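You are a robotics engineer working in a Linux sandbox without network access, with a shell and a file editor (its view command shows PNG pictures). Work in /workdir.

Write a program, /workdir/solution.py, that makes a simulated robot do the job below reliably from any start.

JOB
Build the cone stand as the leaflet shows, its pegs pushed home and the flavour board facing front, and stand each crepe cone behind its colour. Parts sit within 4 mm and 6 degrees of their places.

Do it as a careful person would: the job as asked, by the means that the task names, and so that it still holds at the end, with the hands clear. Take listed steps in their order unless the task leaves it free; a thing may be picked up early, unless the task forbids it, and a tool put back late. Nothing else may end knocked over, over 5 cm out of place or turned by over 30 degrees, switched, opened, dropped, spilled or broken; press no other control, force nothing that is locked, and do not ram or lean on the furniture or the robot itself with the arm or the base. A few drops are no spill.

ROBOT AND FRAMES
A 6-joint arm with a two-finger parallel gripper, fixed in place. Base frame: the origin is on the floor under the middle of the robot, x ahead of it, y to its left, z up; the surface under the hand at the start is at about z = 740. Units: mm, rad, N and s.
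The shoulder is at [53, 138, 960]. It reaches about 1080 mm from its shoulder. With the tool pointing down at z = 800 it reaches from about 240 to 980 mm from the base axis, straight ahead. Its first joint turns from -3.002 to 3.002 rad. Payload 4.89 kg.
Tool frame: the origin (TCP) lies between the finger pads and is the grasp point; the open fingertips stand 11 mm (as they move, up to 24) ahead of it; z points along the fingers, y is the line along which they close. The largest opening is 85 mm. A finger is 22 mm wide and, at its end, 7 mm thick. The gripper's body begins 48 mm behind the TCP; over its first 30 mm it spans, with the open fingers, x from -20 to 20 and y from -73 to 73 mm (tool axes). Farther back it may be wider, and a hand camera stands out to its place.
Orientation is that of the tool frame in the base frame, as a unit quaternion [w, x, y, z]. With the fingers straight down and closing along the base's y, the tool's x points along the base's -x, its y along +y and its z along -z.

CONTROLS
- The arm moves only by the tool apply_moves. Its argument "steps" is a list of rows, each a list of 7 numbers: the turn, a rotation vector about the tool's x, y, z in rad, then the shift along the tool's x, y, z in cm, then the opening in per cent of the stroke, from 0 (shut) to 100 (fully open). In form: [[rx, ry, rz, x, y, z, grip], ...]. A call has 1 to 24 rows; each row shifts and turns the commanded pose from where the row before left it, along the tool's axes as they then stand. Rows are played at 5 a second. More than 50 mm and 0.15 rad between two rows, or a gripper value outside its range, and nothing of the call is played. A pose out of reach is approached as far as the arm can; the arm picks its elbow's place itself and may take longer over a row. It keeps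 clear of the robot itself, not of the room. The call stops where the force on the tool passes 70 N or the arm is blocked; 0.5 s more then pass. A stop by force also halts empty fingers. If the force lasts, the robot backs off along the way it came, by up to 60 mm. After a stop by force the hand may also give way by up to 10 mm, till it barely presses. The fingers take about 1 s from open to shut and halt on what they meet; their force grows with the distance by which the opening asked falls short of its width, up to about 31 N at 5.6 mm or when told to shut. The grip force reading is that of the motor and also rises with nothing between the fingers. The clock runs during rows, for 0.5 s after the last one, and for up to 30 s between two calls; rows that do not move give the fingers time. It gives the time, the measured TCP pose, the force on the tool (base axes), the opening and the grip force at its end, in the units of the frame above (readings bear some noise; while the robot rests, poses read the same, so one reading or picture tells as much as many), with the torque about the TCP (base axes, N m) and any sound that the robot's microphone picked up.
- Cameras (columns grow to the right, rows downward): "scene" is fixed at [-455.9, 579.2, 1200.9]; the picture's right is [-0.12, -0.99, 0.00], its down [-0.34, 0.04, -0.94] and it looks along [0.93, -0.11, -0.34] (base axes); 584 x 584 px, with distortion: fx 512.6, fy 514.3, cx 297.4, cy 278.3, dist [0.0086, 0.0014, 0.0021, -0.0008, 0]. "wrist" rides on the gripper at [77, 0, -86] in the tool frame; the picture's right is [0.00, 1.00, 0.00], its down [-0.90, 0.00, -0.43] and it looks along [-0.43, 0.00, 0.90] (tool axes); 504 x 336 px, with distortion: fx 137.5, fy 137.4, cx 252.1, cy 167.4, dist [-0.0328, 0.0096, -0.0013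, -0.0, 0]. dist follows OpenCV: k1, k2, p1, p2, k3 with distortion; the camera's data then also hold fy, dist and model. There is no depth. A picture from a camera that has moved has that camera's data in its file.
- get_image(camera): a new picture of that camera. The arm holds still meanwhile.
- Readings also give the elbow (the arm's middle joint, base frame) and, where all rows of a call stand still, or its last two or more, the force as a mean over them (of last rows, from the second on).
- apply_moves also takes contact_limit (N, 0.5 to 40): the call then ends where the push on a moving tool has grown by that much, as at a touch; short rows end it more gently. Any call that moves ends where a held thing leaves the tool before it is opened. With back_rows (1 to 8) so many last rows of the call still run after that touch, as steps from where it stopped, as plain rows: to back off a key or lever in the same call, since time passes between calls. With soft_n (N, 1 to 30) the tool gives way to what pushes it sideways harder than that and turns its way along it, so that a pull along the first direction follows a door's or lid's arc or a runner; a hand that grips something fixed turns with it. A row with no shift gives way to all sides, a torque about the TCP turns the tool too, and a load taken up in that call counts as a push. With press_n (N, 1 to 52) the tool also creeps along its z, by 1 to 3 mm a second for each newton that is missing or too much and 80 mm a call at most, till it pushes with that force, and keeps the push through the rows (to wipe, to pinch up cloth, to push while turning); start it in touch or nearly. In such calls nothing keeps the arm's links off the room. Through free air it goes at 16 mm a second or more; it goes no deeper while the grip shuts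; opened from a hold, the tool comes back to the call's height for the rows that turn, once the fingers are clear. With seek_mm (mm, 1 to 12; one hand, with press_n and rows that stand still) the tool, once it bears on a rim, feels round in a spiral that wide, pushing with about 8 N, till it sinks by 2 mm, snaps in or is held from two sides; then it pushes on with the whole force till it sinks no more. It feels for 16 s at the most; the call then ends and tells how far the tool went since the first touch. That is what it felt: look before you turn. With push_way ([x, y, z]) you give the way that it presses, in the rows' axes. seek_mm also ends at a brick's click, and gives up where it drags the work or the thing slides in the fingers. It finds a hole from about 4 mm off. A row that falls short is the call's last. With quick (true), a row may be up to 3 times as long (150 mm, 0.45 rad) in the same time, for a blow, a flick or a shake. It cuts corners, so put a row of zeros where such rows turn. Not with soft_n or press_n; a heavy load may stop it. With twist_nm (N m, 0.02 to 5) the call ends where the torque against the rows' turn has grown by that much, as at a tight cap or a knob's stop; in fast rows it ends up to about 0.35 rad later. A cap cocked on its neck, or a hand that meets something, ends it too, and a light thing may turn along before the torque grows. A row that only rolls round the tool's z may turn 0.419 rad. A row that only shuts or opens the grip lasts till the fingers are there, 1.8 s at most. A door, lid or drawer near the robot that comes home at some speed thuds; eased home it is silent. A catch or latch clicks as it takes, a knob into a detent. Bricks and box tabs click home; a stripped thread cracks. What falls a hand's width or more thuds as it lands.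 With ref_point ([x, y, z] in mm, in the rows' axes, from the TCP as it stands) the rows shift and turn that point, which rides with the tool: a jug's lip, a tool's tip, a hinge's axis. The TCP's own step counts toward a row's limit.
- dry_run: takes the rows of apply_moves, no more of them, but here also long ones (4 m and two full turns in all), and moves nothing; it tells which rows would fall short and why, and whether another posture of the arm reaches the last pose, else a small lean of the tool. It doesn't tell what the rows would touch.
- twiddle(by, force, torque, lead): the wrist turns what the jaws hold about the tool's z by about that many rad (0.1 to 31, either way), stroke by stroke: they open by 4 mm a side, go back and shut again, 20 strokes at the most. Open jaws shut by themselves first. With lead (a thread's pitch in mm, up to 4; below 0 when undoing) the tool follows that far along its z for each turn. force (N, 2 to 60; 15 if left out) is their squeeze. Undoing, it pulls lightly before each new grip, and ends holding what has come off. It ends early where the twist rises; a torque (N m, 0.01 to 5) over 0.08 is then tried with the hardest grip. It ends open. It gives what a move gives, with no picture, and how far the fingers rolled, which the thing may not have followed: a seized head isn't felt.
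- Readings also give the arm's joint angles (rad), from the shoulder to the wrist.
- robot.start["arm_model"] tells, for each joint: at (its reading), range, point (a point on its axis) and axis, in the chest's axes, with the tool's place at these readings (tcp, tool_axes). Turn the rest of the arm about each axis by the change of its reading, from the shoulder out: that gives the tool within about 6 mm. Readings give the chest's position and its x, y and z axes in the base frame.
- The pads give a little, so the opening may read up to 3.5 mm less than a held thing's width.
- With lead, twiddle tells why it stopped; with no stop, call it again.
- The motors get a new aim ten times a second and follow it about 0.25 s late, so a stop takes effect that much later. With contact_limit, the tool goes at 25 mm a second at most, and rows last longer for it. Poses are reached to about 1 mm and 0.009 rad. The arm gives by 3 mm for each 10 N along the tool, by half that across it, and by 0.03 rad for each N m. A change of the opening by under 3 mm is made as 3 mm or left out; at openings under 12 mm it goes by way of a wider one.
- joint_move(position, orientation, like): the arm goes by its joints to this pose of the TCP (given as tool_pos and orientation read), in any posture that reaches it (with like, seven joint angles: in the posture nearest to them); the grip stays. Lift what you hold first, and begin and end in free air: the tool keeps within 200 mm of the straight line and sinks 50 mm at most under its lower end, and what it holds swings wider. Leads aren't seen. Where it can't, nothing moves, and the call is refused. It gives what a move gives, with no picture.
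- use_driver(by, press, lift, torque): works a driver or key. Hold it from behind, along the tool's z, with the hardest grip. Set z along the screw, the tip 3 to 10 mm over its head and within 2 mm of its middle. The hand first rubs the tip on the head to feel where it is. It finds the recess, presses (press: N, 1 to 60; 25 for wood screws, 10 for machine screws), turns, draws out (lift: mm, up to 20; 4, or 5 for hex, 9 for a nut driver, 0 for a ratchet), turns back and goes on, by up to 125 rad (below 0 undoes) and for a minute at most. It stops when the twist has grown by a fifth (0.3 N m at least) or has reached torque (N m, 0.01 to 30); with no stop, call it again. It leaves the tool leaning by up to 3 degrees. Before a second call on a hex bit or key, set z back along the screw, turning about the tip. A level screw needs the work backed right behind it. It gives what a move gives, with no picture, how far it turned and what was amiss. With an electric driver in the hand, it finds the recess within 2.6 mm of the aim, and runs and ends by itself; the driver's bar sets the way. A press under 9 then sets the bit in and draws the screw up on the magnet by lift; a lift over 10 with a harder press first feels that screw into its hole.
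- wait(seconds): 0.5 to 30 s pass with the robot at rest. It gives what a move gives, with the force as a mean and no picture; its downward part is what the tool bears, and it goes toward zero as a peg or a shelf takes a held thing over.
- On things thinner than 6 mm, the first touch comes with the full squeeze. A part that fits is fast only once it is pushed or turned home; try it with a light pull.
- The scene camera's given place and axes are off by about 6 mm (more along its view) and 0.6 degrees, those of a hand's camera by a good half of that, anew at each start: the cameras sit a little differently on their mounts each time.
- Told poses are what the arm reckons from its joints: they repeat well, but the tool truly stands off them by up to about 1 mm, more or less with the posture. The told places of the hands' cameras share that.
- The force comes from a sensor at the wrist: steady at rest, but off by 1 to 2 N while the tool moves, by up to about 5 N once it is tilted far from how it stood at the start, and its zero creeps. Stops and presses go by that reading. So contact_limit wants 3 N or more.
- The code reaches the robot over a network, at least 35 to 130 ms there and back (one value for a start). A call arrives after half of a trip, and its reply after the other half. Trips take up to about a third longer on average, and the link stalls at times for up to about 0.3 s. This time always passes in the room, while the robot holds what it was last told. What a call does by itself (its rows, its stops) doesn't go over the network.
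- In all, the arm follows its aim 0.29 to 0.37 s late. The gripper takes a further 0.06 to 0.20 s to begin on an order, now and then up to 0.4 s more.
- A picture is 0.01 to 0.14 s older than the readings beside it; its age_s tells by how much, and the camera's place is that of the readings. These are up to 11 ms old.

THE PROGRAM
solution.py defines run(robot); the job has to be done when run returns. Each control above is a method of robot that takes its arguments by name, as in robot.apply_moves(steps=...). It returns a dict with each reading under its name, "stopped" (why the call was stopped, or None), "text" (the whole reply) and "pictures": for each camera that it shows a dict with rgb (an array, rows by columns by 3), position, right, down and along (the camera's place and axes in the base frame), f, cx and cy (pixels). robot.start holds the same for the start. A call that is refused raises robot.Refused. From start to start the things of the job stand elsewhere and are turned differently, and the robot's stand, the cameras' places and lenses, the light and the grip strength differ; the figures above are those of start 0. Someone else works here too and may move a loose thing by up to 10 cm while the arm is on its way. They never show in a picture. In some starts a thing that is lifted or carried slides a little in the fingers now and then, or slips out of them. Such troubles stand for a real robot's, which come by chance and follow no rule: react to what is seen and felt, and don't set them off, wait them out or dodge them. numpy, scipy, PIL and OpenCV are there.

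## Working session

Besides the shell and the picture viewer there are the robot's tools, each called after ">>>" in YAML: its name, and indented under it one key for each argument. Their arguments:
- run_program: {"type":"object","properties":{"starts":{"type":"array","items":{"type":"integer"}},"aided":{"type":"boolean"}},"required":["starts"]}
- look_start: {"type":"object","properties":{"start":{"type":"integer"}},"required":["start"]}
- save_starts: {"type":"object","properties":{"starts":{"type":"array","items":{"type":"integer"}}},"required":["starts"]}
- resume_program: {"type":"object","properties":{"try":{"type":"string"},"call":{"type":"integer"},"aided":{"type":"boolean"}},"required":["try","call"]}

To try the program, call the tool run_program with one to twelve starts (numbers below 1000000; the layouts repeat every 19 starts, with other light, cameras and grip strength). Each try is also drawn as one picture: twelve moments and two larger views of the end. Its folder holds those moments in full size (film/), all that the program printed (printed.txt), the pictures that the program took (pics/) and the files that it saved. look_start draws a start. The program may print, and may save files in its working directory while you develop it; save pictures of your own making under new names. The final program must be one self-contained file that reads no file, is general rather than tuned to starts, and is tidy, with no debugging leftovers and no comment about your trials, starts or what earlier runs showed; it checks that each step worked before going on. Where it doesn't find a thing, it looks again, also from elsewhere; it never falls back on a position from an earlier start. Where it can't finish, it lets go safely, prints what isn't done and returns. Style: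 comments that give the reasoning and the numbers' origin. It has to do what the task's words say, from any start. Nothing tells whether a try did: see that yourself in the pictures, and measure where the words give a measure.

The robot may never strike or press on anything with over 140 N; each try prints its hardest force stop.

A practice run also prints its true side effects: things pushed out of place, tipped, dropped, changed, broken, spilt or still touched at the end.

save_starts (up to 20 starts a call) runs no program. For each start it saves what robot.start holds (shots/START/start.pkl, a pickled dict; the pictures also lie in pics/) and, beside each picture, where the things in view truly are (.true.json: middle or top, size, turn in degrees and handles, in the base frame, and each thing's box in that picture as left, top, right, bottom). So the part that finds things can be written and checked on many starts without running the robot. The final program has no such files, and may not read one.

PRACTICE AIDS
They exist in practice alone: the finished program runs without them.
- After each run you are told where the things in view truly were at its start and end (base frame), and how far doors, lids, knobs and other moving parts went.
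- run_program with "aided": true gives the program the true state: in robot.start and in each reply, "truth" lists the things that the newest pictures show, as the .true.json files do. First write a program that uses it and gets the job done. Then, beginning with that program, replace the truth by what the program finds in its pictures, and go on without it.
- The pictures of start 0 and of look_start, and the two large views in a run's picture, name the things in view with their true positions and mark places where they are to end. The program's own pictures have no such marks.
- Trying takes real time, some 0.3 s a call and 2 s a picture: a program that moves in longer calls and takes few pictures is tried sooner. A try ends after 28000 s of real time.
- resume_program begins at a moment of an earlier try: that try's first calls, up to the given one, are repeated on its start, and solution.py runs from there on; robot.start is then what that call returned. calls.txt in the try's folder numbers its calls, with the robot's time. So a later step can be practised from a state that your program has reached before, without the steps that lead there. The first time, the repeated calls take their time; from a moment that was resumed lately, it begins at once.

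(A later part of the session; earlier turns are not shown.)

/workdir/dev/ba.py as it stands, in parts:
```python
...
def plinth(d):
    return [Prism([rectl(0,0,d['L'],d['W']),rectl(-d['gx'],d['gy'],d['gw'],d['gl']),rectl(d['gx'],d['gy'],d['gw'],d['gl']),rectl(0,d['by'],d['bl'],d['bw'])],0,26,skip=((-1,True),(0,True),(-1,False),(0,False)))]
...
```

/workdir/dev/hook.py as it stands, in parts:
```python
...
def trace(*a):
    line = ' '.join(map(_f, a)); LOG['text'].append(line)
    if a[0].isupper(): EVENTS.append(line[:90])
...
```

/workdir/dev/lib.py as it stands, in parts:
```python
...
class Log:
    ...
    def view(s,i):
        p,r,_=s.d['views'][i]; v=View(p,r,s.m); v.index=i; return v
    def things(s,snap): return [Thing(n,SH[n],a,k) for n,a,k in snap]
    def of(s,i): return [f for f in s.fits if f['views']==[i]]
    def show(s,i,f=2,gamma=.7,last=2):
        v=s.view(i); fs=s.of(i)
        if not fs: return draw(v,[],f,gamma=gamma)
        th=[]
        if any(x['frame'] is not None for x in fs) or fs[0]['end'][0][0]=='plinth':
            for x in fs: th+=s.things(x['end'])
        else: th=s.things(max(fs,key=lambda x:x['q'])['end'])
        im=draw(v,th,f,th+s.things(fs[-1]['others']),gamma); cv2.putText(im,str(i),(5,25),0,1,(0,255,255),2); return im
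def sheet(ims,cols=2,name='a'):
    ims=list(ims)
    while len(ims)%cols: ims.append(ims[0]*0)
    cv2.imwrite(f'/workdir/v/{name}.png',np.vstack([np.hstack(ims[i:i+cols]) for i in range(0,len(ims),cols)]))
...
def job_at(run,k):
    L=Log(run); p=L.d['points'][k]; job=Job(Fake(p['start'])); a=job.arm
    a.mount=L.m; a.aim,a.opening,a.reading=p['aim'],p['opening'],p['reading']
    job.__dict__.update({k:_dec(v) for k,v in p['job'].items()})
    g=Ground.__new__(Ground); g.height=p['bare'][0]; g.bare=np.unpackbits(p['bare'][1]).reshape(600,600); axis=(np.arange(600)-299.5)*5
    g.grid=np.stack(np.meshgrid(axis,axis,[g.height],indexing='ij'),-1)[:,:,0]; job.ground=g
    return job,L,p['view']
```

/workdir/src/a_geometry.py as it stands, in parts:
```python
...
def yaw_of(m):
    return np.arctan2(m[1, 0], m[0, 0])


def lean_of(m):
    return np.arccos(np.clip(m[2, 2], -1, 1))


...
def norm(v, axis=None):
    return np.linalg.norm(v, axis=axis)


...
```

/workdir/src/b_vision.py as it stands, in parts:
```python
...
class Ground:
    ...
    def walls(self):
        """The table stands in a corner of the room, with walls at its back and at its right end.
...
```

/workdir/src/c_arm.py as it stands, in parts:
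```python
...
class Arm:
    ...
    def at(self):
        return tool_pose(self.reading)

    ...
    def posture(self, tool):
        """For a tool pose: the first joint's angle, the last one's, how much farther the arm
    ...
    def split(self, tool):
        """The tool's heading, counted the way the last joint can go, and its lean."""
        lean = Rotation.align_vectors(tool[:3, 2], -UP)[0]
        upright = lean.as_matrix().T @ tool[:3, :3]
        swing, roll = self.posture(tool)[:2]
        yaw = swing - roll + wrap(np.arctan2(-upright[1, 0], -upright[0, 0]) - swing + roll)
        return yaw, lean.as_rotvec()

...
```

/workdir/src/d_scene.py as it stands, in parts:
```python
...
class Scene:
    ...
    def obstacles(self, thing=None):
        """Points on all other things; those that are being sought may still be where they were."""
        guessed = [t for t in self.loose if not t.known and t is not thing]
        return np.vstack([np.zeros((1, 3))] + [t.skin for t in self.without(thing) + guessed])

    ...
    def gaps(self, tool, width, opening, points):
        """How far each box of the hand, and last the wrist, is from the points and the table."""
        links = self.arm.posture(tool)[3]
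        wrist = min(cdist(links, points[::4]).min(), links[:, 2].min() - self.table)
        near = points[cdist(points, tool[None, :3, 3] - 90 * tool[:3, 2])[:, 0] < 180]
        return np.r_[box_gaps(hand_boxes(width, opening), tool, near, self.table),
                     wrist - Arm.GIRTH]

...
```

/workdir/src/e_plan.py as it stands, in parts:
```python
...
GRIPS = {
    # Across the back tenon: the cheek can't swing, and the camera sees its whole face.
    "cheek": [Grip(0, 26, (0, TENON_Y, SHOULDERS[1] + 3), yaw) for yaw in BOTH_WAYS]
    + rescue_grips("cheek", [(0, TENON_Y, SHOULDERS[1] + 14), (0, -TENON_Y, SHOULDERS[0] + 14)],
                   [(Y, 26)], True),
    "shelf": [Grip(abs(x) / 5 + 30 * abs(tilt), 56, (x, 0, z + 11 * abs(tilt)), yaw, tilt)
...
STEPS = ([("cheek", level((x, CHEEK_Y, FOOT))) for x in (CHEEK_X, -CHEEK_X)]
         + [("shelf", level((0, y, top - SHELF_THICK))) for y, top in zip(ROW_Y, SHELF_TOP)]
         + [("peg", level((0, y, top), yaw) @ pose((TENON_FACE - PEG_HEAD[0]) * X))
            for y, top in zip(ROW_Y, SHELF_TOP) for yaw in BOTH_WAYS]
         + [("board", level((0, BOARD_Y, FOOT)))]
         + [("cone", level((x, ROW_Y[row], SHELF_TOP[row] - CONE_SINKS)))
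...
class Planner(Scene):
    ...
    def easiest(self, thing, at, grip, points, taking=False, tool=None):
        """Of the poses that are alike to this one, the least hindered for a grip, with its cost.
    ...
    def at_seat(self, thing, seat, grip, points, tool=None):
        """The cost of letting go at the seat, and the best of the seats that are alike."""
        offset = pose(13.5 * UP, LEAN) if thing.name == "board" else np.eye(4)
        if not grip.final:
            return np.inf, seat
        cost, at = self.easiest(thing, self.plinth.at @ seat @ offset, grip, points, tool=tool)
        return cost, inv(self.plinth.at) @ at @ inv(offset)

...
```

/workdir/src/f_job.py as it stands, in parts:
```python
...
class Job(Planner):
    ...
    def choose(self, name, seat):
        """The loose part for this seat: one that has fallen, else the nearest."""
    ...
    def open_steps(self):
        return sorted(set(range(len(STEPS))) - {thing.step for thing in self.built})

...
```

>>> run_program:
  starts: [204,207]
  aided: true

```text
start 204: the program ran to its end; ended at 655 s after 256 calls; force stops 0; side effects: none; picture: runs/045_start204/film.png
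truly, at the start (base frame, mm): stand plinth middle [535.0, 371.0, 753.0], turned -35.0 degrees; stand cheek middle [374.0, 584.0, 825.0], turned -41.0 degrees; stand cheek middle [416.0, 547.0, 825.0], turned -41.0 degrees; cone shelf middle [260.0, 369.0, 746.0], turned -36.0 degrees; locking peg middle [249.0, 509.0, 748.0], turned 35.0 degrees; locking peg middle [655.0, -10.0, 748.0], turned -111.0 degrees; red crepe cone middle [789.0, 215.0, 814.0], turned -44.0 degrees; yellow crepe cone middle [788.0, 109.0, 814.0], turned -44.0 degrees; brown crepe cone middle [683.0, 212.0, 814.0], turned -44.0 degrees; cone shelf middle [497.0, 156.0, 746.0], turned -53.0 degrees; locking peg middle [167.0, 539.0, 748.0], turned 151.0 degrees; locking peg middle [758.0, 11.0, 748.0], turned -176.0 degrees; red crepe cone middle [842.0, 163.0, 814.0], turned -44.0 degrees; yellow crepe cone middle [735.0, 161.0, 814.0], turned -44.0 degrees; brown crepe cone middle [736.0, 267.0, 814.0], turned -44.0 degrees; flavour board middle [285.0, 644.0, 773.0], turned 40.0 degrees
truly, at the end (base frame, mm): stand plinth middle [535.0, 371.0, 753.0], turned -35.0 degrees; stand cheek middle [449.0, 443.0, 829.0], turned -35.0 degrees; stand cheek middle [633.0, 315.0, 829.0], turned -35.0 degrees; cone shelf middle [562.0, 410.0, 886.0], turned 145.0 degrees; locking peg middle [249.0, 509.0, 748.0], turned 35.0 degrees; locking peg middle [655.0, -10.0, 748.0], turned -111.0 degrees; red crepe cone middle [789.0, 215.0, 814.0], turned -44.0 degrees; yellow crepe cone middle [788.0, 109.0, 814.0], turned -44.0 degrees; brown crepe cone middle [683.0, 212.0, 814.0], turned -44.0 degrees; cone shelf middle [519.0, 349.0, 846.0], turned 145.0 degrees; locking peg middle [167.0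, 539.0, 748.0], turned 151.0 degrees; locking peg middle [758.0, 11.0, 748.0], turned -176.0 degrees; red crepe cone middle [842.0, 163.0, 814.0], turned -44.0 degrees; yellow crepe cone middle [735.0, 161.0, 814.0], turned -44.0 degrees; brown crepe cone middle [736.0, 267.0, 814.0], turned -44.0 degrees; flavour board middle [285.0, 644.0, 773.0], turned 40.0 degrees
The stand is built and filled.
built 4 cpu 242 seen 15 worst shelf 0.5 cheek 0.5 board 393.7 peg 380.2 cone 301.3 tilt 0 bbbbbb DROPPED shelf the part slipped out of the fingers [498.3 155.9 792.1]|TROUBLE shelf the shelf is no longer where it was [502.8 159.8 777.0]|DROPPED shelf let fall [261.3 369.7 936.3]

start 207: the program ran to its end; ended at 1955 s after 754 calls; force stops 0; side effects: none; picture: runs/045_start207/film.png
truly, at the start (base frame, mm): stand plinth middle [611.0, 559.0, 753.0], turned -55.0 degrees; stand cheek middle [436.0, 783.0, 825.0], turned -32.0 degrees; stand cheek middle [483.0, 753.0, 825.0], turned -32.0 degrees; cone shelf middle [341.0, 573.0, 746.0], turned 143.0 degrees; locking peg middle [212.0, 700.0, 748.0], turned -166.0 degrees; locking peg middle [722.0, 277.0, 748.0], turned -36.0 degrees; red crepe cone middle [863.0, 389.0, 814.0], turned -37.0 degrees; yellow crepe cone middle [877.0, 284.0, 814.0], turned -37.0 degrees; brown crepe cone middle [759.0, 372.0, 814.0], turned -37.0 degrees; cone shelf middle [598.0, 314.0, 746.0], turned -45.0 degrees; locking peg middle [209.0, 779.0, 748.0], turned 163.0 degrees; locking peg middle [744.0, 184.0, 748.0], turned -78.0 degrees; red crepe cone middle [923.0, 345.0, 814.0], turned -37.0 degrees; yellow crepe cone middle [818.0, 328.0, 814.0], turned -37.0 degrees; brown crepe cone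 middle [804.0, 433.0, 814.0], turned -37.0 degrees; flavour board middle [318.0, 848.0, 773.0], turned 65.0 degrees
truly, at the end (base frame, mm): stand plinth middle [611.0, 559.0, 753.0], turned -55.0 degrees; stand cheek middle [555.0, 656.0, 829.0], turned -55.0 degrees; stand cheek middle [683.0, 472.0, 829.0], turned -55.0 degrees; cone shelf middle [725.0, 603.0, 760.0], turned -53.0 degrees; locking peg middle [212.0, 700.0, 748.0], turned -166.0 degrees; locking peg middle [722.0, 277.0, 748.0], turned -36.0 degrees; red crepe cone middle [868.0, 381.0, 814.0], turned -37.0 degrees; yellow crepe cone middle [880.0, 275.0, 814.0], turned -37.0 degrees; brown crepe cone middle [763.0, 365.0, 814.0], turned -37.0 degrees; cone shelf middle [589.0, 543.0, 846.0], turned 125.0 degrees; locking peg middle [209.0, 779.0, 748.0], turned 163.0 degrees; locking peg middle [744.0, 184.0, 748.0], turned -78.0 degrees; red crepe cone middle [926.0, 336.0, 814.0], turned -37.0 degrees; yellow crepe cone middle [821.0, 320.0, 814.0], turned -37.0 degrees; brown crepe cone middle [809.0, 425.0, 814.0], turned -37.0 degrees; flavour board middle [318.0, 848.0, 773.0], turned 65.0 degrees
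Stopped early: the shelf could not be put in its place.
Not in place: shelf.
built 3 cpu 665 seen 15 worst shelf 84.3 cheek 1.1 board 404.8 peg 402.4 cone 313.8 tilt 180 bbbbbb TROUBLE cheek the cheek did not go home [668.9 434.4 927.9]|TROUBLE cheek the cheek did not go home [665.7 433.0 927.9]|TROUBLE cheek the cheek did not go home [665.7 432.9 927.6]|TROUBLE cheek the cheek did not go home [666.4 433.0 928.0]|DROPPED cheek the part slipped out of the fingers [674.3 439.1 914.6]|SWUNG cheek 0.83|SWUNG cheek 0.85|DROPPED shelf let fall [556.2 467.5 951.7]|DROPPED shelf the part slipped out of the fingers [550.9 339.9 791.3]|DROPPED shelf let fall [584.9 598.5 976.0]|
```

```bash
cd /workdir && cut -c1-190 runs/045_start207/trace.txt | sed -n 18,110p
```

```text
discover peg 1.68 0.91 [212.3 699.8 740.0]
discover peg 0.91 0.62 [750.7 163.6 740.0]
discover peg 0.86 0.71 [739.2 263.9 740.0]
discover peg 0.82 0.61 [192.0 788.1 740.0]
discover cone 1.60 0.86 [876.2 282.8 744.5]
discover cone 1.52 0.90 [818.1 326.6 744.5]
discover cone 1.46 0.86 [863.0 387.2 744.5]
discover cone 1.45 0.91 [804.6 431.9 744.5]
discover cone 1.40 1.00 [921.3 343.2 744.5]
discover cone 1.40 0.92 [759.0 370.9 744.5]
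discover cone 0.78 0.22 [435.3 726.1 744.5]
discover cone 0.74 0.20 [874.6 333.6 744.5]
discover cone 0.66 0.30 [823.0 394.6 744.5]
== point 0 cheek call 22 t 36.20
plan cheek 19.07 12.00 [0.6 0.0 -0.8] 0
#11 spot cheek 0.84 [0.230 -0.389 0.000]
#12 spot cheek 0.82 [0.1 -0.7 0.0]
gripped 26.00 29.90 [0.6 -0.2 -0.7]
lifted 26.00 [0.5 -0.2 -2.2]
#13 held 0.76 [0.4 -0.3 0.7] [-0.004 -0.002 -0.001] [0.6 -0.3 1.0]
#14 held 0.78 [-4.0 0.1 5.4] [0.008 -0.009 0.002] [-3.4 -0.2 6.5]
stand 0.99 [-0.295 0.120 0.037] -0.002
#15 held 0.75 [-0.3 0.1 0.6] [-0.003 0.002 -0.002] [-3.6 -0.1 7.1]
stand 0.97 [0.179 0.088 -0.007] 0.002
centred [0.125 -0.236 0.490] [-0.001 0.004 -0.003]
poke False -4.90 [0.200 -0.100 -0.500] [0.080 0.000 0.010]
#16 held 0.77 [0.181 -0.072 -0.399] [0.001 -0.002 -0.000] [-3.5 -0.2 6.7]
stand 0.98 [-0.321 -0.128 -0.169] -0.003
#17 held 0.74 [0.0 0.1 0.8] [-0.000 -0.003 0.001] [-3.5 -0.1 7.5]
stand 0.97 [0.5 0.1 0.2] 0.002
centred [-0.5 0.5 0.4] [0.001 -0.001 0.006]
poke False -4.40 [0.9 0.1 -0.1] [0.040 -0.020 0.060]
centred [0.6 0.4 -0.4] [-0.001 0.000 -0.003]
poke True -11.30 [0.5 -0.4 -1.2] [0.010 -0.020 -0.030]
wall [0.2 0.4 16.5] [0.5 0.0 -0.8] [-0.030 -0.020 0.030]
poke False -5.80 [1.1 -0.7 1.6] [0.030 0.260 0.040]
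poke False -1.10 [1.2 -0.3 0.1] [0.120 -0.220 -0.080]
after [-1.2 4.5 12.6] [1.2 -0.3 0.1] [0.120 0.020 -0.010]
TROUBLE cheek the cheek did not go home [668.9 434.4 927.9]
== point 1 cheek call 68 t 158.70
#18 held 0.76 [-1.0 0.5 1.9] [-0.004 0.009 0.009] [-4.4 0.4 9.4]
stand 0.99 [0.064 0.247 -0.190] -0.002
#19 held 0.78 [-0.026 0.133 0.246] [-0.003 0.004 -0.001] [-4.4 0.5 9.6]
stand 0.96 [0.090 -0.233 0.254] 0.002
centred [0.1 -0.1 0.7] [-0.004 -0.002 0.003]
poke False -4.40 [0.0 -0.1 0.9] [-0.020 -0.190 -0.050]
#20 held 0.73 [0.119 -0.152 -0.424] [0.006 -0.006 0.003] [-4.3 0.3 9.2]
stand 0.97 [0.090 -0.159 -0.155] -0.001
#21 held 0.75 [0.020 0.085 0.118] [-0.003 0.001 -0.002] [-4.3 0.4 9.3]
stand 0.97 [-0.468 0.092 0.177] 0.002
centred [0.110 0.128 -0.212] [-0.003 0.000 0.001]
poke False -3.20 [0.300 0.000 -0.200] [0.040 -0.110 -0.040]
centred [0.3 0.7 -0.0] [-0.003 0.000 0.001]
poke False -3.50 [0.1 -0.6 -0.2] [0.130 -0.030 -0.020]
#22 held 0.74 [0.3 -0.4 -0.7] [0.005 -0.005 0.002] [-4.1 -0.1 8.6]
stand 0.98 [0.040 0.097 -0.114] -0.003
#23 held 0.72 [-0.3 0.4 0.8] [-0.008 0.004 -0.004] [-4.3 0.4 9.4]
stand 0.97 [0.208 -0.238 0.051] 0.002
centred [0.1 1.2 0.2] [-0.000 0.003 0.000]
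poke False -3.20 [0.300 -0.200 -0.500] [0.010 0.000 0.060]
centred [0.184 -0.015 0.137] [-0.007 -0.003 0.000]
poke True -12.60 [0.9 -0.3 -1.3] [-0.060 0.010 0.040]
wall [-1.4 2.0 17.4] [0.5 -0.6 -1.3] [0.010 -0.020 -0.010]
poke True -9.10 [1.2 0.2 1.6] [0.070 0.090 0.000]
poke False -0.80 [1.9 -0.2 0.5] [0.020 -0.050 0.000]
after [-1.2 1.9 10.3] [1.9 -0.2 0.5] [0.100 0.020 -0.010]
TROUBLE cheek the cheek did not go home [665.7 433.0 927.9]
== point 2 cheek call 115 t 250.10
#24 held 0.76 [-0.317 0.161 0.464] [0.002 0.006 0.004] [-4.6 0.5 9.8]
stand 0.99 [-0.040 0.111 0.047] -0.001
#25 held 0.78 [0.005 -0.008 0.001] [-0.001 0.001 -0.001] [-4.6 0.5 9.9]
stand 0.94 [0.214 0.118 0.043] 0.002
centred [0.0 0.1 0.7] [-0.001 0.002 -0.002]
poke False -3.70 [-0.1 -0.7 0.0] [0.130 -0.070 -0.030]
#26 held 0.75 [0.006 0.047 -0.067] [0.004 -0.002 0.003] [-4.6 0.5 9.8]
stand 0.98 [-0.071 -0.215 -0.080] -0.001
#27 held 0.68 [0.4 -0.5 -0.8] [0.002 0.001 -0.000] [-4.2 0.0 9.0]
stand 0.94 [-0.209 0.208 0.022] 0.002
centred [-0.2 -0.6 0.1] [-0.002 0.001 -0.001]
poke False -2.70 [0.7 -0.2 -0.4] [0.110 -0.030 -0.040]
centred [0.174 -0.201 0.140] [-0.001 0.001 0.000]
poke False -2.60 [0.7 -0.4 -0.1] [0.060 -0.050 0.030]
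#28 held 0.72 [-0.037 0.006 -0.041] [0.001 -0.006 -0.000] [-4.3 0.0 9.0]
stand 0.99 [0.326 -0.296 0.226] -0.002
#29 held 0.76 [-0.2 0.4 0.6] [-0.004 0.003 -0.001] [-4.5 0.4 9.6]
stand 0.98 [-0.325 0.235 -0.371] 0.003
centred [-0.141 0.045 -0.045] [-0.002 0.001 0.007]
poke False -3.20 [1.0 -0.3 -0.5] [0.070 0.020 0.060]
centred [0.6 -0.3 -0.2] [-0.002 -0.001 -0.003]
poke True -11.50 [0.3 -0.7 -1.1] [0.070 -0.080 -0.050]
wall [-1.7 -0.1 16.4] [0.4 -0.8 -1.2] [0.010 -0.030 -0.060]
poke True -8.50 [0.8 -0.3 -0.8] [-0.050 0.080 0.100]
poke False -0.80 [1.1 -0.4 -0.4] [0.050 -0.030 -0.030]
```

```bash
cd /workdir && cut -c1-190 runs/044_start207/trace.txt | sed -n 18,62p
```

```text
discover peg 0.90 0.63 [750.4 163.6 740.0]
discover peg 0.87 0.72 [739.1 263.4 740.0]
discover peg 0.82 0.65 [191.9 787.9 740.0]
discover cone 1.60 0.87 [875.6 282.3 744.5]
discover cone 1.53 0.91 [817.8 326.4 744.5]
discover cone 1.45 0.87 [804.5 431.4 744.5]
discover cone 1.44 0.87 [863.0 387.1 744.5]
discover cone 1.42 0.92 [758.9 370.6 744.5]
discover cone 1.42 0.96 [921.2 342.9 744.5]
discover cone 0.78 0.23 [435.7 726.3 744.5]
discover cone 0.74 0.22 [881.7 341.4 744.5]
discover cone 0.67 0.29 [823.6 394.2 744.5]
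== point 0 cheek call 22 t 36.40
plan cheek 19.07 12.00 [0.6 0.0 -0.8] 0
#11 spot cheek 0.85 [-0.1 -0.6 0.0]
#12 spot cheek 0.83 [0.0 -0.6 0.0]
gripped 26.00 29.40 [0.300 -0.300 -0.400]
lifted 26.00 [0.2 -0.2 -2.3]
#13 held 0.75 [0.5 -0.3 1.1] [-0.004 -0.000 0.003] [0.2 -0.3 1.5]
#14 held 0.76 [-0.3 0.2 0.6] [-0.003 -0.001 -0.001] [-0.1 -0.1 2.1]
stand 0.96 [-0.271 -0.043 0.223] -0.002
#15 held 0.73 [0.286 0.003 -0.350] [0.002 0.000 0.002] [0.2 -0.1 1.8]
stand 0.97 [0.358 0.111 -0.008] 0.001
centred [0.037 0.061 0.122] [0.000 0.001 -0.002]
poke True -12.10 [0.7 -0.1 -1.3] [-0.010 0.090 0.060]
wall [-0.4 0.6 17.6] [-1.5 -1.4 0.2] [-0.140 0.190 0.090]
poke True -10.60 [-0.2 -0.3 -0.9] [0.150 -0.100 -0.070]
poke False -10.80 [0.9 0.1 0.2] [0.040 -0.070 0.020]
after [-0.3 1.4 -0.4] [0.9 0.1 0.2] [0.050 0.020 0.040]
#16 stand 0.93 [0.212 -0.003 0.164] -0.001
sits 0.84 0.87 [0.4 0.6 -1.4] 0.009
== point 1 cheek call 50 t 122.20
plan cheek 19.07 12.00 [0.6 -0.0 -0.8] 0
#17 spot cheek 0.86 [-0.5 -0.3 0.0]
#18 spot cheek 0.87 [-0.232 -0.392 0.000]
gripped 26.00 29.70 [-1.1 0.6 0.1]
lifted 26.00 [-0.7 0.4 -1.6]
#19 held 0.78 [-0.6 -0.1 -1.5] [0.000 -0.003 -0.004] [-1.1 -0.1 -2.0]
#20 held 0.82 [-0.160 -0.199 0.379] [-0.000 0.004 -0.000] [-1.3 -0.3 -1.7]
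stand 0.93 [-1.2 -0.0 -0.1] 0.006
#21 held 0.79 [0.051 0.053 -0.323] [0.002 -0.002 0.003] [-1.2 -0.3 -2.0]
stand 0.94 [0.5 -0.1 -0.2] -0.002
centred [-0.097 0.106 0.293] [0.001 -0.002 -0.001]
poke True -12.00 [-0.8 0.7 -1.9] [0.060 0.010 0.050]
wall [0.3 0.7 17.5] [-1.3 0.5 -1.7] [-0.190 -0.020 -0.020]
```

```bash
cd /workdir && cat > dev/q17.py <<'EOF'
exec(open('/workdir/dev/lib.py').read())
L=Log(sys.argv[1]); name=sys.argv[2]
for i in map(int,sys.argv[3:]):
    v=L.view(i); T=L.d['views'][i][2]
    fs=[f for f in L.of(i) if f['end'][0][0]==name]
    if not fs: continue
    f=max(fs,key=lambda f:f['q']); t=L.things(f['end'])[0]
    tr=min([x for x in T if name in x['name']],key=lambda x:norm(t.middle-x['centre']))
    print(i,'%.2f'%f['q'],t.middle-tr['centre'],'yaw %.1f'%np.degrees(yaw_of(t.at)),tr['yaw'],'tilt %.1f'%np.degrees(lean_of(t.at)),tr['tilt'],'w',L.d['views'][i][1]['width'], t.at[2,:3])
print(tr)
EOF
python3 dev/q17.py 045_start207 cheek 11 12 13 14 15 16 17 18 19 20 21 22 23 24 25 26 27 28 29 30 31; cat dev/q13.py; python3 - <<'EOF'
exec(open('/workdir/dev/lib.py').read())
L=Log('045_start207'); sheet([L.show(i,2) for i in (13,17)],2)
EOF
```

```text
11 0.87 [ 1.54 -0.41  0.03] yaw -32.0 -32.0 tilt 0.0 0 w 40.0 [0. 0. 1.]
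12 0.82 [ 1.87 -0.94  0.03] yaw -32.1 -32.0 tilt 0.0 0 w 40.0 [0. 0. 1.]
13 0.76 [ 1.5  -0.95  0.24] yaw -32.2 -32.0 tilt 0.1 0 w 26.0 [0. 0. 1.]
14 0.78 [ 2.33 -0.53 -0.01] yaw -55.2 -55.0 tilt 0.5 2 w 26.0 [ 0.01 -0.01  1.  ]
15 0.75 [ 2.68 -0.81 -0.4 ] yaw -55.5 -55.0 tilt 0.3 2 w 26.0 [0.   0.01 1.  ]
16 0.77 [ 3.11  0.24 -2.17] yaw -55.6 -55.0 tilt 0.3 2 w 26.0 [0. 0. 1.]
17 0.74 [2.28 0.28 0.13] yaw -55.4 -55.0 tilt 0.6 3 w 26.0 [ 0.01 -0.    1.  ]
18 0.76 [ 4.02  1.99 -1.41] yaw -55.8 -55.0 tilt 0.5 4 w 26.0 [-0.01  0.    1.  ]
19 0.78 [ 3.48  1.32 -1.79] yaw -55.7 -55.0 tilt 0.4 4 w 26.0 [-0.    0.01  1.  ]
20 0.73 [ 3.46  1.31 -1.27] yaw -55.3 -55.0 tilt 0.4 4 w 26.0 [ 0.01 -0.    1.  ]
21 0.75 [ 3.62  2.1  -0.94] yaw -55.8 -55.0 tilt 0.6 4 w 26.0 [-0.    0.01  1.  ]
22 0.74 [ 3.    1.31 -1.08] yaw -55.4 -55.0 tilt 0.2 4 w 26.0 [ 0. -0.  1.]
23 0.72 [ 3.38  1.77 -0.94] yaw -55.8 -55.0 tilt 0.6 4 w 26.0 [-0.    0.01  1.  ]
24 0.76 [ 4.1   2.6  -2.12] yaw -55.5 -55.0 tilt 0.4 5 w 26.0 [-0.01 -0.    1.  ]
25 0.78 [ 4.31  2.46 -2.05] yaw -55.4 -55.0 tilt 0.1 5 w 26.0 [-0.  0.  1.]
26 0.75 [ 4.23  1.75 -2.1 ] yaw -55.4 -55.0 tilt 0.0 5 w 26.0 [-0. -0.  1.]
27 0.74 [ 4.18  1.94 -1.49] yaw -55.4 -55.0 tilt 0.1 5 w 26.0 [-0.  0.  1.]
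28 0.72 [ 3.19  1.43 -0.82] yaw -55.1 -55.0 tilt 0.3 5 w 26.0 [ 0. -0.  1.]
29 0.76 [ 3.59  2.   -1.64] yaw -55.4 -55.0 tilt 0.4 5 w 26.0 [-0.    0.01  1.  ]
30 0.71 [ 4.53  1.91 -1.93] yaw -55.2 -55.0 tilt 0.6 6 w 26.0 [-0.01  0.    1.  ]
31 0.68 [0.47 6.3  0.09] yaw -53.8 -55.0 tilt 6.8 5 w 26.0 [-0.12  0.01  0.99]
{'name': 'stand cheek', 'centre': [679.0, 469.0, 864.0], 'size': [9.0, 140.0, 162.0], 'yaw': -55.0, 'tilt': 5, 'foot_top_z': [777.0, 951.0]}
exec(open('/workdir/dev/lib.py').read())
L=Log(sys.argv[1])
sheet([L.show(int(i),1) for i in sys.argv[2:]],2)
```

View /workdir/v/a.png

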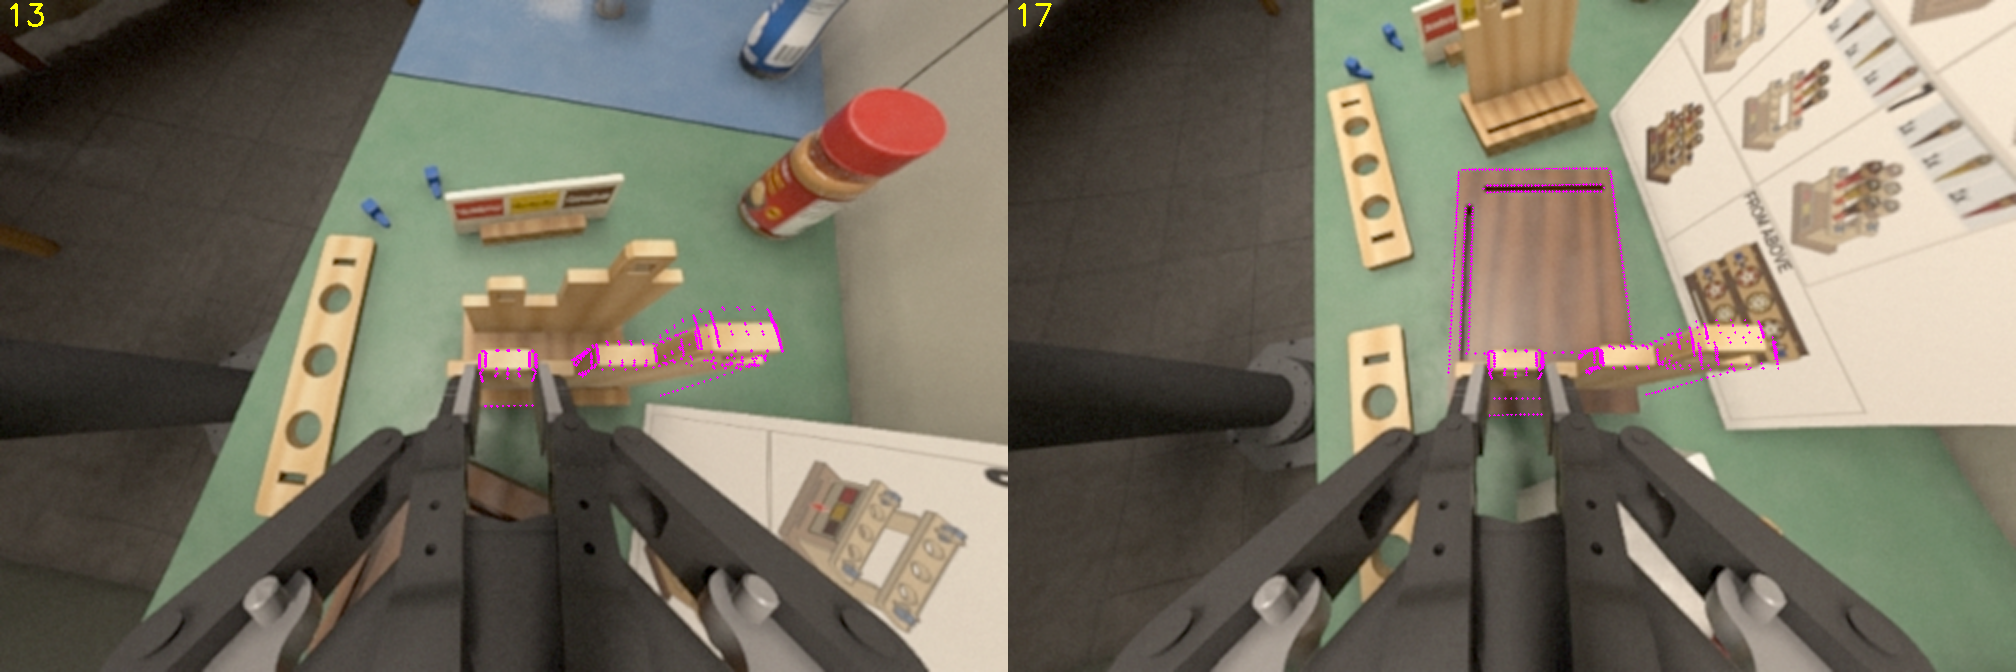

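```bash
cd /workdir && cat > dev/q18.py <<'EOF'
exec(open('/workdir/dev/lib.py').read())
job,L,vi=job_at(sys.argv[1],int(sys.argv[2]))
job.arm.walls=job.ground.walls(); print(job.arm.walls)
step=job.open_steps()[0]; name,seat=STEPS[step]
th=job.choose(name,seat); pts=job.obstacles(th)
for g in GRIPS[name][:2]:
    tool=th.at@g.tool; t2=job.plinth.at@seat@g.tool
    print(job.easiest(th,th.at,g,pts,True)[0], job.arm.posture(tool)[:3], job.gaps(tool,g.width,g.opening,pts))
    print(' seat',job.at_seat(th,seat,g,pts)[0], job.arm.posture(t2)[:3], job.gaps(t2,g.width,g.width+6,pts))
EOF
python3 dev/q18.py 045_start207 0; grep -h "^plan" runs/04[2345]*/trace.txt runs/03[0-4]*/trace.txt | awk '{print $2, ($4>0?"nonzero":"zero"), $4}' | sort | uniq -c | sort -k2,2 -k1,1nr | awk '$2=="cheek"||$2=="board"||$2=="shelf"' ; grep -l "^plan cheek [0-9.]* 1[0-9]" runs/0[34]*/trace.txt
```

```text
[(array([ 0.7 , -0.71], dtype=float32), np.float32(622.6793)), (array([0.71, 0.7 ], dtype=float32), np.float32(1193.949))]
inf (np.float64(0.9063951676411952), np.float64(1.4670364230889172), np.float64(-5.001796701803187)) [ 40.86  40.36  37.16  43.95  53.52  99.    99.    81.03 182.68]
 seat 3.3306690738754696e-15 (np.float64(0.48066464351669397), np.float64(1.4458444330868203), np.float64(75.69240214384217)) [ 67.18  66.84  74.96  86.74  96.27  99.    99.    99.   214.57]
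inf (np.float64(0.9063951676411952), np.float64(-1.6745562305008757), np.float64(-5.001796701803187)) [ 40.86  40.36  37.16  43.95  53.52  99.    77.03  99.   182.68]
 seat 3.3306690738754696e-15 (np.float64(0.48066464351669397), np.float64(-1.6957482205029728), np.float64(75.69240214384217)) [ 67.18  66.84  74.96  86.74  96.27  99.    99.    99.   214.57]
     23 board zero 0.000
     11 board nonzero None
      1 board nonzero 4.00
     80 cheek zero 0
      9 cheek nonzero 12.00
    104 shelf zero 0.000
     30 shelf nonzero None
     15 shelf nonzero 26.80
      2 shelf nonzero 4.00
      1 shelf nonzero 29.50
runs/034_start17/trace.txt
runs/042_start283/trace.txt
runs/044_start207/trace.txt
runs/045_start207/trace.txt
```

```bash
cd /workdir && grep -n -E "^(== point|plan|shove|TROUBLE|DROPPED|found|searching|STAND|UNBUILD|SWUNG|MOVED|gripped|heard)|^#[0-9]+ .*(locate|found)" runs/045_start207/trace.txt | cut -c1-200 | sed -n 14,110p
```

```text
157:searching cheek [686.7 475.0 828.5]
162:found [631.2 534.1 770.9] [1.0 -0.0 -0.0] truth (630.00 536.00 770.00) 90
163:plan cheek 22.00 12.00 [-0.6 -0.0 -0.8] 0
166:gripped 26.00 30.20 [-0.7 0.8 -0.1]
183:== point 6 cheek call 300 t 622.80
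184:plan cheek 19.07 12.00 [0.6 -0.0 -0.8] 0
187:gripped 26.00 30.30 [-0.2 0.9 0.0]
202:== point 7 shelf call 331 t 682.90
203:plan shelf 1.56 0.000 [-0.0 0.0 -1.0] 0
206:gripped 56.00 30.20 [0.300 0.000 -0.200]
209:DROPPED shelf let fall [556.2 467.5 951.7]
213:== point 8 shelf call 353 t 727.40
214:searching shelf [557.1 466.7 746.5]
219:found [550.5 340.1 746.0] [0.0 0.0 1.0] truth (550.00 341.00 746.00) 180
220:plan shelf 1.56 0.000 [-0.0 0.0 -1.0] 0
223:gripped 56.00 29.20 [0.6 -0.3 -0.4]
225:DROPPED shelf the part slipped out of the fingers [550.9 339.9 791.3]
229:== point 9 shelf call 391 t 830.80
230:searching shelf [551.0 339.9 746.0]
235:found [549.8 335.9 746.0] [0.0 0.0 1.0] truth (549.00 337.00 746.00) 180
236:plan shelf 1.56 0.000 [-0.0 0.0 -1.0] 0
239:gripped 56.00 29.70 [0.7 -0.6 0.6]
256:== point 10 shelf call 439 t 974.30
257:plan shelf 1.56 0.000 [-0.0 0.0 -1.0] 0
260:gripped 56.00 29.50 [0.100 -0.100 -0.200]
263:heard heard: thud
264:DROPPED shelf let fall [584.9 598.5 976.0]
267:== point 11 shelf call 462 t 1019.80
268:searching shelf [586.4 598.0 746.5]
273:found [564.1 595.5 858.0] [0.0 -0.0 1.0] truth (563.00 597.00 858.00) 0
274:plan shelf 5.95 0.000 [-0.0 -0.0 -1.0] 0
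277:gripped 56.00 28.90 [0.0 0.2 0.8]
285:DROPPED shelf the part slipped out of the fingers [661.4 592.3 952.7]
288:== point 12 shelf call 503 t 1137.80
289:searching shelf [661.3 591.7 750.7]
294:found [712.4 631.6 761.2] [-0.1 -0.2 1.0] truth (712.00 633.00 761.00) 165
295:plan shelf inf None None 10
296:shove 0.82 [30.0 -52.0 0.0]
297:TROUBLE shelf no grip on the shelf is within reach [724.5 608.9 833.0]
298:== point 13 shelf call 528 t 1220.50
299:searching shelf [712.4 631.6 761.2]
304:found [727.6 602.6 759.8] [-0.0 -0.4 0.9] truth (727.00 604.00 760.00) 158
305:plan shelf inf None None 10
306:shove 20.10 [30.0 -52.0 0.0]
307:TROUBLE shelf no grip on the shelf is within reach [684.0 658.2 838.5]
308:== point 14 shelf call 552 t 1300.80
309:searching shelf [727.6 602.6 759.8]
314:found [727.1 602.5 759.8] [-0.0 -0.4 0.9] truth (726.00 604.00 760.00) 158
315:plan shelf inf None None 10
316:shove 20.23 [30.0 -52.0 0.0]
317:TROUBLE shelf no grip on the shelf is within reach [684.0 658.0 838.3]
318:== point 15 shelf call 577 t 1381.60
319:searching shelf [727.1 602.5 759.8]
324:found [726.7 602.3 759.8] [-0.0 -0.4 0.9] truth (726.00 603.00 760.00) 157
325:plan shelf inf None None 10
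326:shove 20.08 [30.0 -52.0 0.0]
327:TROUBLE shelf no grip on the shelf is within reach [681.9 657.7 837.3]
328:== point 16 shelf call 602 t 1466.30
329:searching shelf [726.7 602.3 759.8]
334:found [725.6 601.9 760.5] [-0.0 -0.4 0.9] truth (725.00 603.00 760.00) 157
335:plan shelf inf None None 10
336:shove 20.83 [30.0 -52.0 0.0]
337:TROUBLE shelf no grip on the shelf is within reach [681.9 657.7 840.3]
338:== point 17 shelf call 627 t 1542.60
339:searching shelf [725.6 601.9 760.5]
344:found [725.2 601.9 760.2] [0.0 0.4 0.9] truth (724.00 603.00 760.00) 157
345:plan shelf inf None None 10
346:shove 21.19 [30.0 -52.0 0.0]
347:TROUBLE shelf no grip on the shelf is within reach [680.7 657.2 845.6]
348:== point 18 shelf call 652 t 1626.60
349:searching shelf [725.2 601.9 760.2]
354:found [725.6 602.3 760.0] [-0.0 -0.4 0.9] truth (725.00 604.00 760.00) 157
355:plan shelf inf None None 10
356:shove 20.41 [30.0 -52.0 0.0]
357:TROUBLE shelf no grip on the shelf is within reach [681.6 658.3 845.6]
358:== point 19 shelf call 677 t 1707.80
359:searching shelf [725.6 602.3 760.0]
364:found [725.8 602.5 760.1] [0.0 0.4 0.9] truth (725.00 604.00 760.00) 157
365:plan shelf inf None None 10
366:shove 20.19 [30.0 -52.0 0.0]
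367:TROUBLE shelf no grip on the shelf is within reach [682.2 658.0 844.9]
368:== point 20 shelf call 702 t 1789.10
369:searching shelf [725.8 602.5 760.1]
374:found [725.3 601.5 760.0] [0.0 0.4 0.9] truth (724.00 603.00 760.00) 156
375:plan shelf inf None None 10
376:shove 20.30 [30.0 -52.0 0.0]
377:TROUBLE shelf no grip on the shelf is within reach [681.8 657.1 844.6]
378:== point 21 shelf call 727 t 1873.40
379:searching shelf [725.3 601.5 760.0]
384:found [725.3 601.1 759.9] [0.0 0.4 0.9] truth (724.00 602.00 760.00) 156
385:plan shelf inf None None 10
386:shove 20.38 [30.0 -52.0 0.0]
387:TROUBLE shelf no grip on the shelf is within reach [681.6 657.3 845.6]
396:== point 22 end call 754 t 1954.90
```

```bash
cd /workdir && sed -n 274,297p runs/045_start207/trace.txt | cut -c1-170; python3 - <<'EOF'
exec(open('/workdir/dev/lib.py').read())
L=Log('045_start207'); p=L.d['points'][13]['view']; q=L.d['points'][12]['view']; print(q,p)
sheet([L.show(i,1) for i in (q+1,q+5,p+1,p+5)],2)
EOF
grep -h -E "^DROPPED .* (slipped|stayed)" runs/0[2-4]*/trace.txt | awk '{print $2, $NF}' | sort | uniq -c | awk '{printf "%s:%s ", $2, $3}'
```

```text
plan shelf 5.95 0.000 [-0.0 -0.0 -1.0] 0
#112 spot shelf 0.94 [0.129 0.178 0.000]
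#113 spot shelf 0.87 [-0.118 -0.285 0.000]
gripped 56.00 28.90 [0.0 0.2 0.8]
lifted 56.00 [0.2 -0.3 -0.8]
#114 held 0.82 [-0.0 -0.7 0.1] [0.000 0.004 -0.003] [0.4 -0.7 0.7]
#115 held 0.85 [0.1 0.1 6.3] [-0.000 0.002 0.003] [0.5 -0.5 7.0]
stand 0.77 [-0.209 -0.060 -0.200] 0.000
#116 held 0.83 [-0.097 -0.026 0.257] [0.000 -0.002 -0.000] [0.4 -0.6 7.3]
stand 0.75 [0.343 0.005 0.494] 0.000
stopped stopped in row 5: the held thing left the tool; the commanded pose is now the measured one
DROPPED shelf the part slipped out of the fingers [661.4 592.3 952.7]
#117 #118 #119 #120 stand 0.81 [-0.043 -0.241 -0.140] -0.001
sits 0.78 0.78 [0.107 0.359 0.264] 0.007
== point 12 shelf call 503 t 1137.80
searching shelf [661.3 591.7 750.7]
#121 #122 #123 #124 stand 0.79 [-0.106 0.092 -0.083] 0.002
locate shelf [66.3 89.2 704.2 625.7 750.0 0.1 0.9 0.4] [79.2 75.3 712.7 631.8 760.1 0.1 0.2 1.0] [61.7 84.5 698.6 618.2 773.3 0.1 0.9 0.4]
#125 #126 #127 #128 stand 0.75 [0.092 0.095 0.409] -0.001
locate shelf [77.9 78.1 712.4 631.6 761.2 -0.1 -0.2 1.0] [76.4 78.2 712.5 631.7 761.3 0.1 0.2 1.0]
found [712.4 631.6 761.2] [-0.1 -0.2 1.0] truth (712.00 633.00 761.00) 165
plan shelf inf None None 10
shove 0.82 [30.0 -52.0 0.0]
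TROUBLE shelf no grip on the shelf is within reach [724.5 608.9 833.0]
121 129
cheek:914.6] cone:853.1] peg:770.2] peg:771.1] peg:771.7] peg:859.8] peg:937.0] peg:964.8] shelf:790.9] shelf:791.3] shelf:791.9] shelf:792.1] shelf:846.4] shelf:952.7] 
```

View /workdir/v/a.png

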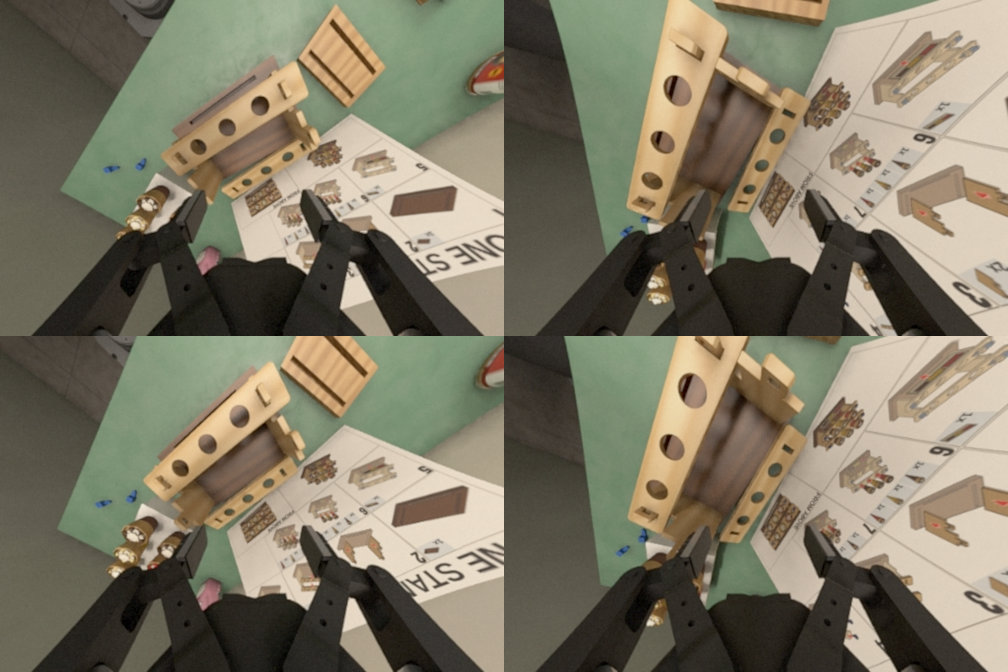

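```bash
cd /workdir && cat > dev/q19.py <<'EOF'
import re,glob,sys
for f in sorted(glob.glob('/workdir/runs/0*/trace.txt')):
    if int(f.split('/')[3][:3])<int(sys.argv[1]): continue
    blocks=open(f).read().split('== point')
    for b in blocks[1:]:
        name=b.split()[1]
        H=re.findall(r'held [\d.]+ \[(\S+) (\S+) (\S+)\] \[.*?\] \[(\S+) (\S+) (\S+)\]',b)
        sl=[float(h[2]) for h in H if abs(float(h[2]))>3.5]
        if sl and name!='cone':
            ev=re.findall(r'(?:DROPPED|TROUBLE|UNBUILD).*',b)
            print(f.split('/')[3],name,sl,'total',H[-1][5],[e[:60] for e in ev])
EOF
python3 dev/q19.py 20; ls runs | wc -l; grep -c "^gripped" runs/0[2-4]*/trace.txt | awk -F: '{s+=$2} END{print s}'
```

```text
031_start0 board [7.3] total 5.3 []
031_start10 board [5.8] total 5.8 []
031_start7 board [3.9, 8.1, 10.6] total 10.1 []
032_start11 board [7.4] total 7.8 []
032_start12 board [8.8] total 4.0 []
032_start14 board [8.2] total 7.9 []
032_start15 board [6.4, 4.4] total 1.3 []
032_start16 board [8.5, 5.5, -3.7] total 9.0 ['TROUBLE board the board could not be lined up [552.5 455.7 8']
032_start16 board [5.3, -3.9, 4.9, -4.4] total 9.9 ['TROUBLE board the board could not be lined up [551.7 456.2 8']
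034_start1 shelf [3.6] total 3.9 []
034_start17 shelf [6.8] total 6.9 []
034_start17 shelf [6.6] total 7.2 []
042_start256 shelf [5.4] total 5.2 []
042_start298 cheek [3.6] total 5.4 []
043_start204 cheek [3.6] total 3.5 []
044_start202 shelf [5.3] total 6.4 []
044_start204 cheek [5.8] total 5.8 []
044_start204 shelf [-6.9] total -7.0 []
044_start206 shelf [4.1] total 4.0 []
045_start207 cheek [5.4] total 7.5 ['TROUBLE cheek the cheek did not go home [668.9 434.4 927.9]']
045_start207 cheek [6.7] total 9.3 []
045_start207 shelf [5.8] total 5.8 []
045_start207 shelf [6.3] total 7.3 ['DROPPED shelf the part slipped out of the fingers [661.4 592']
110
568
```

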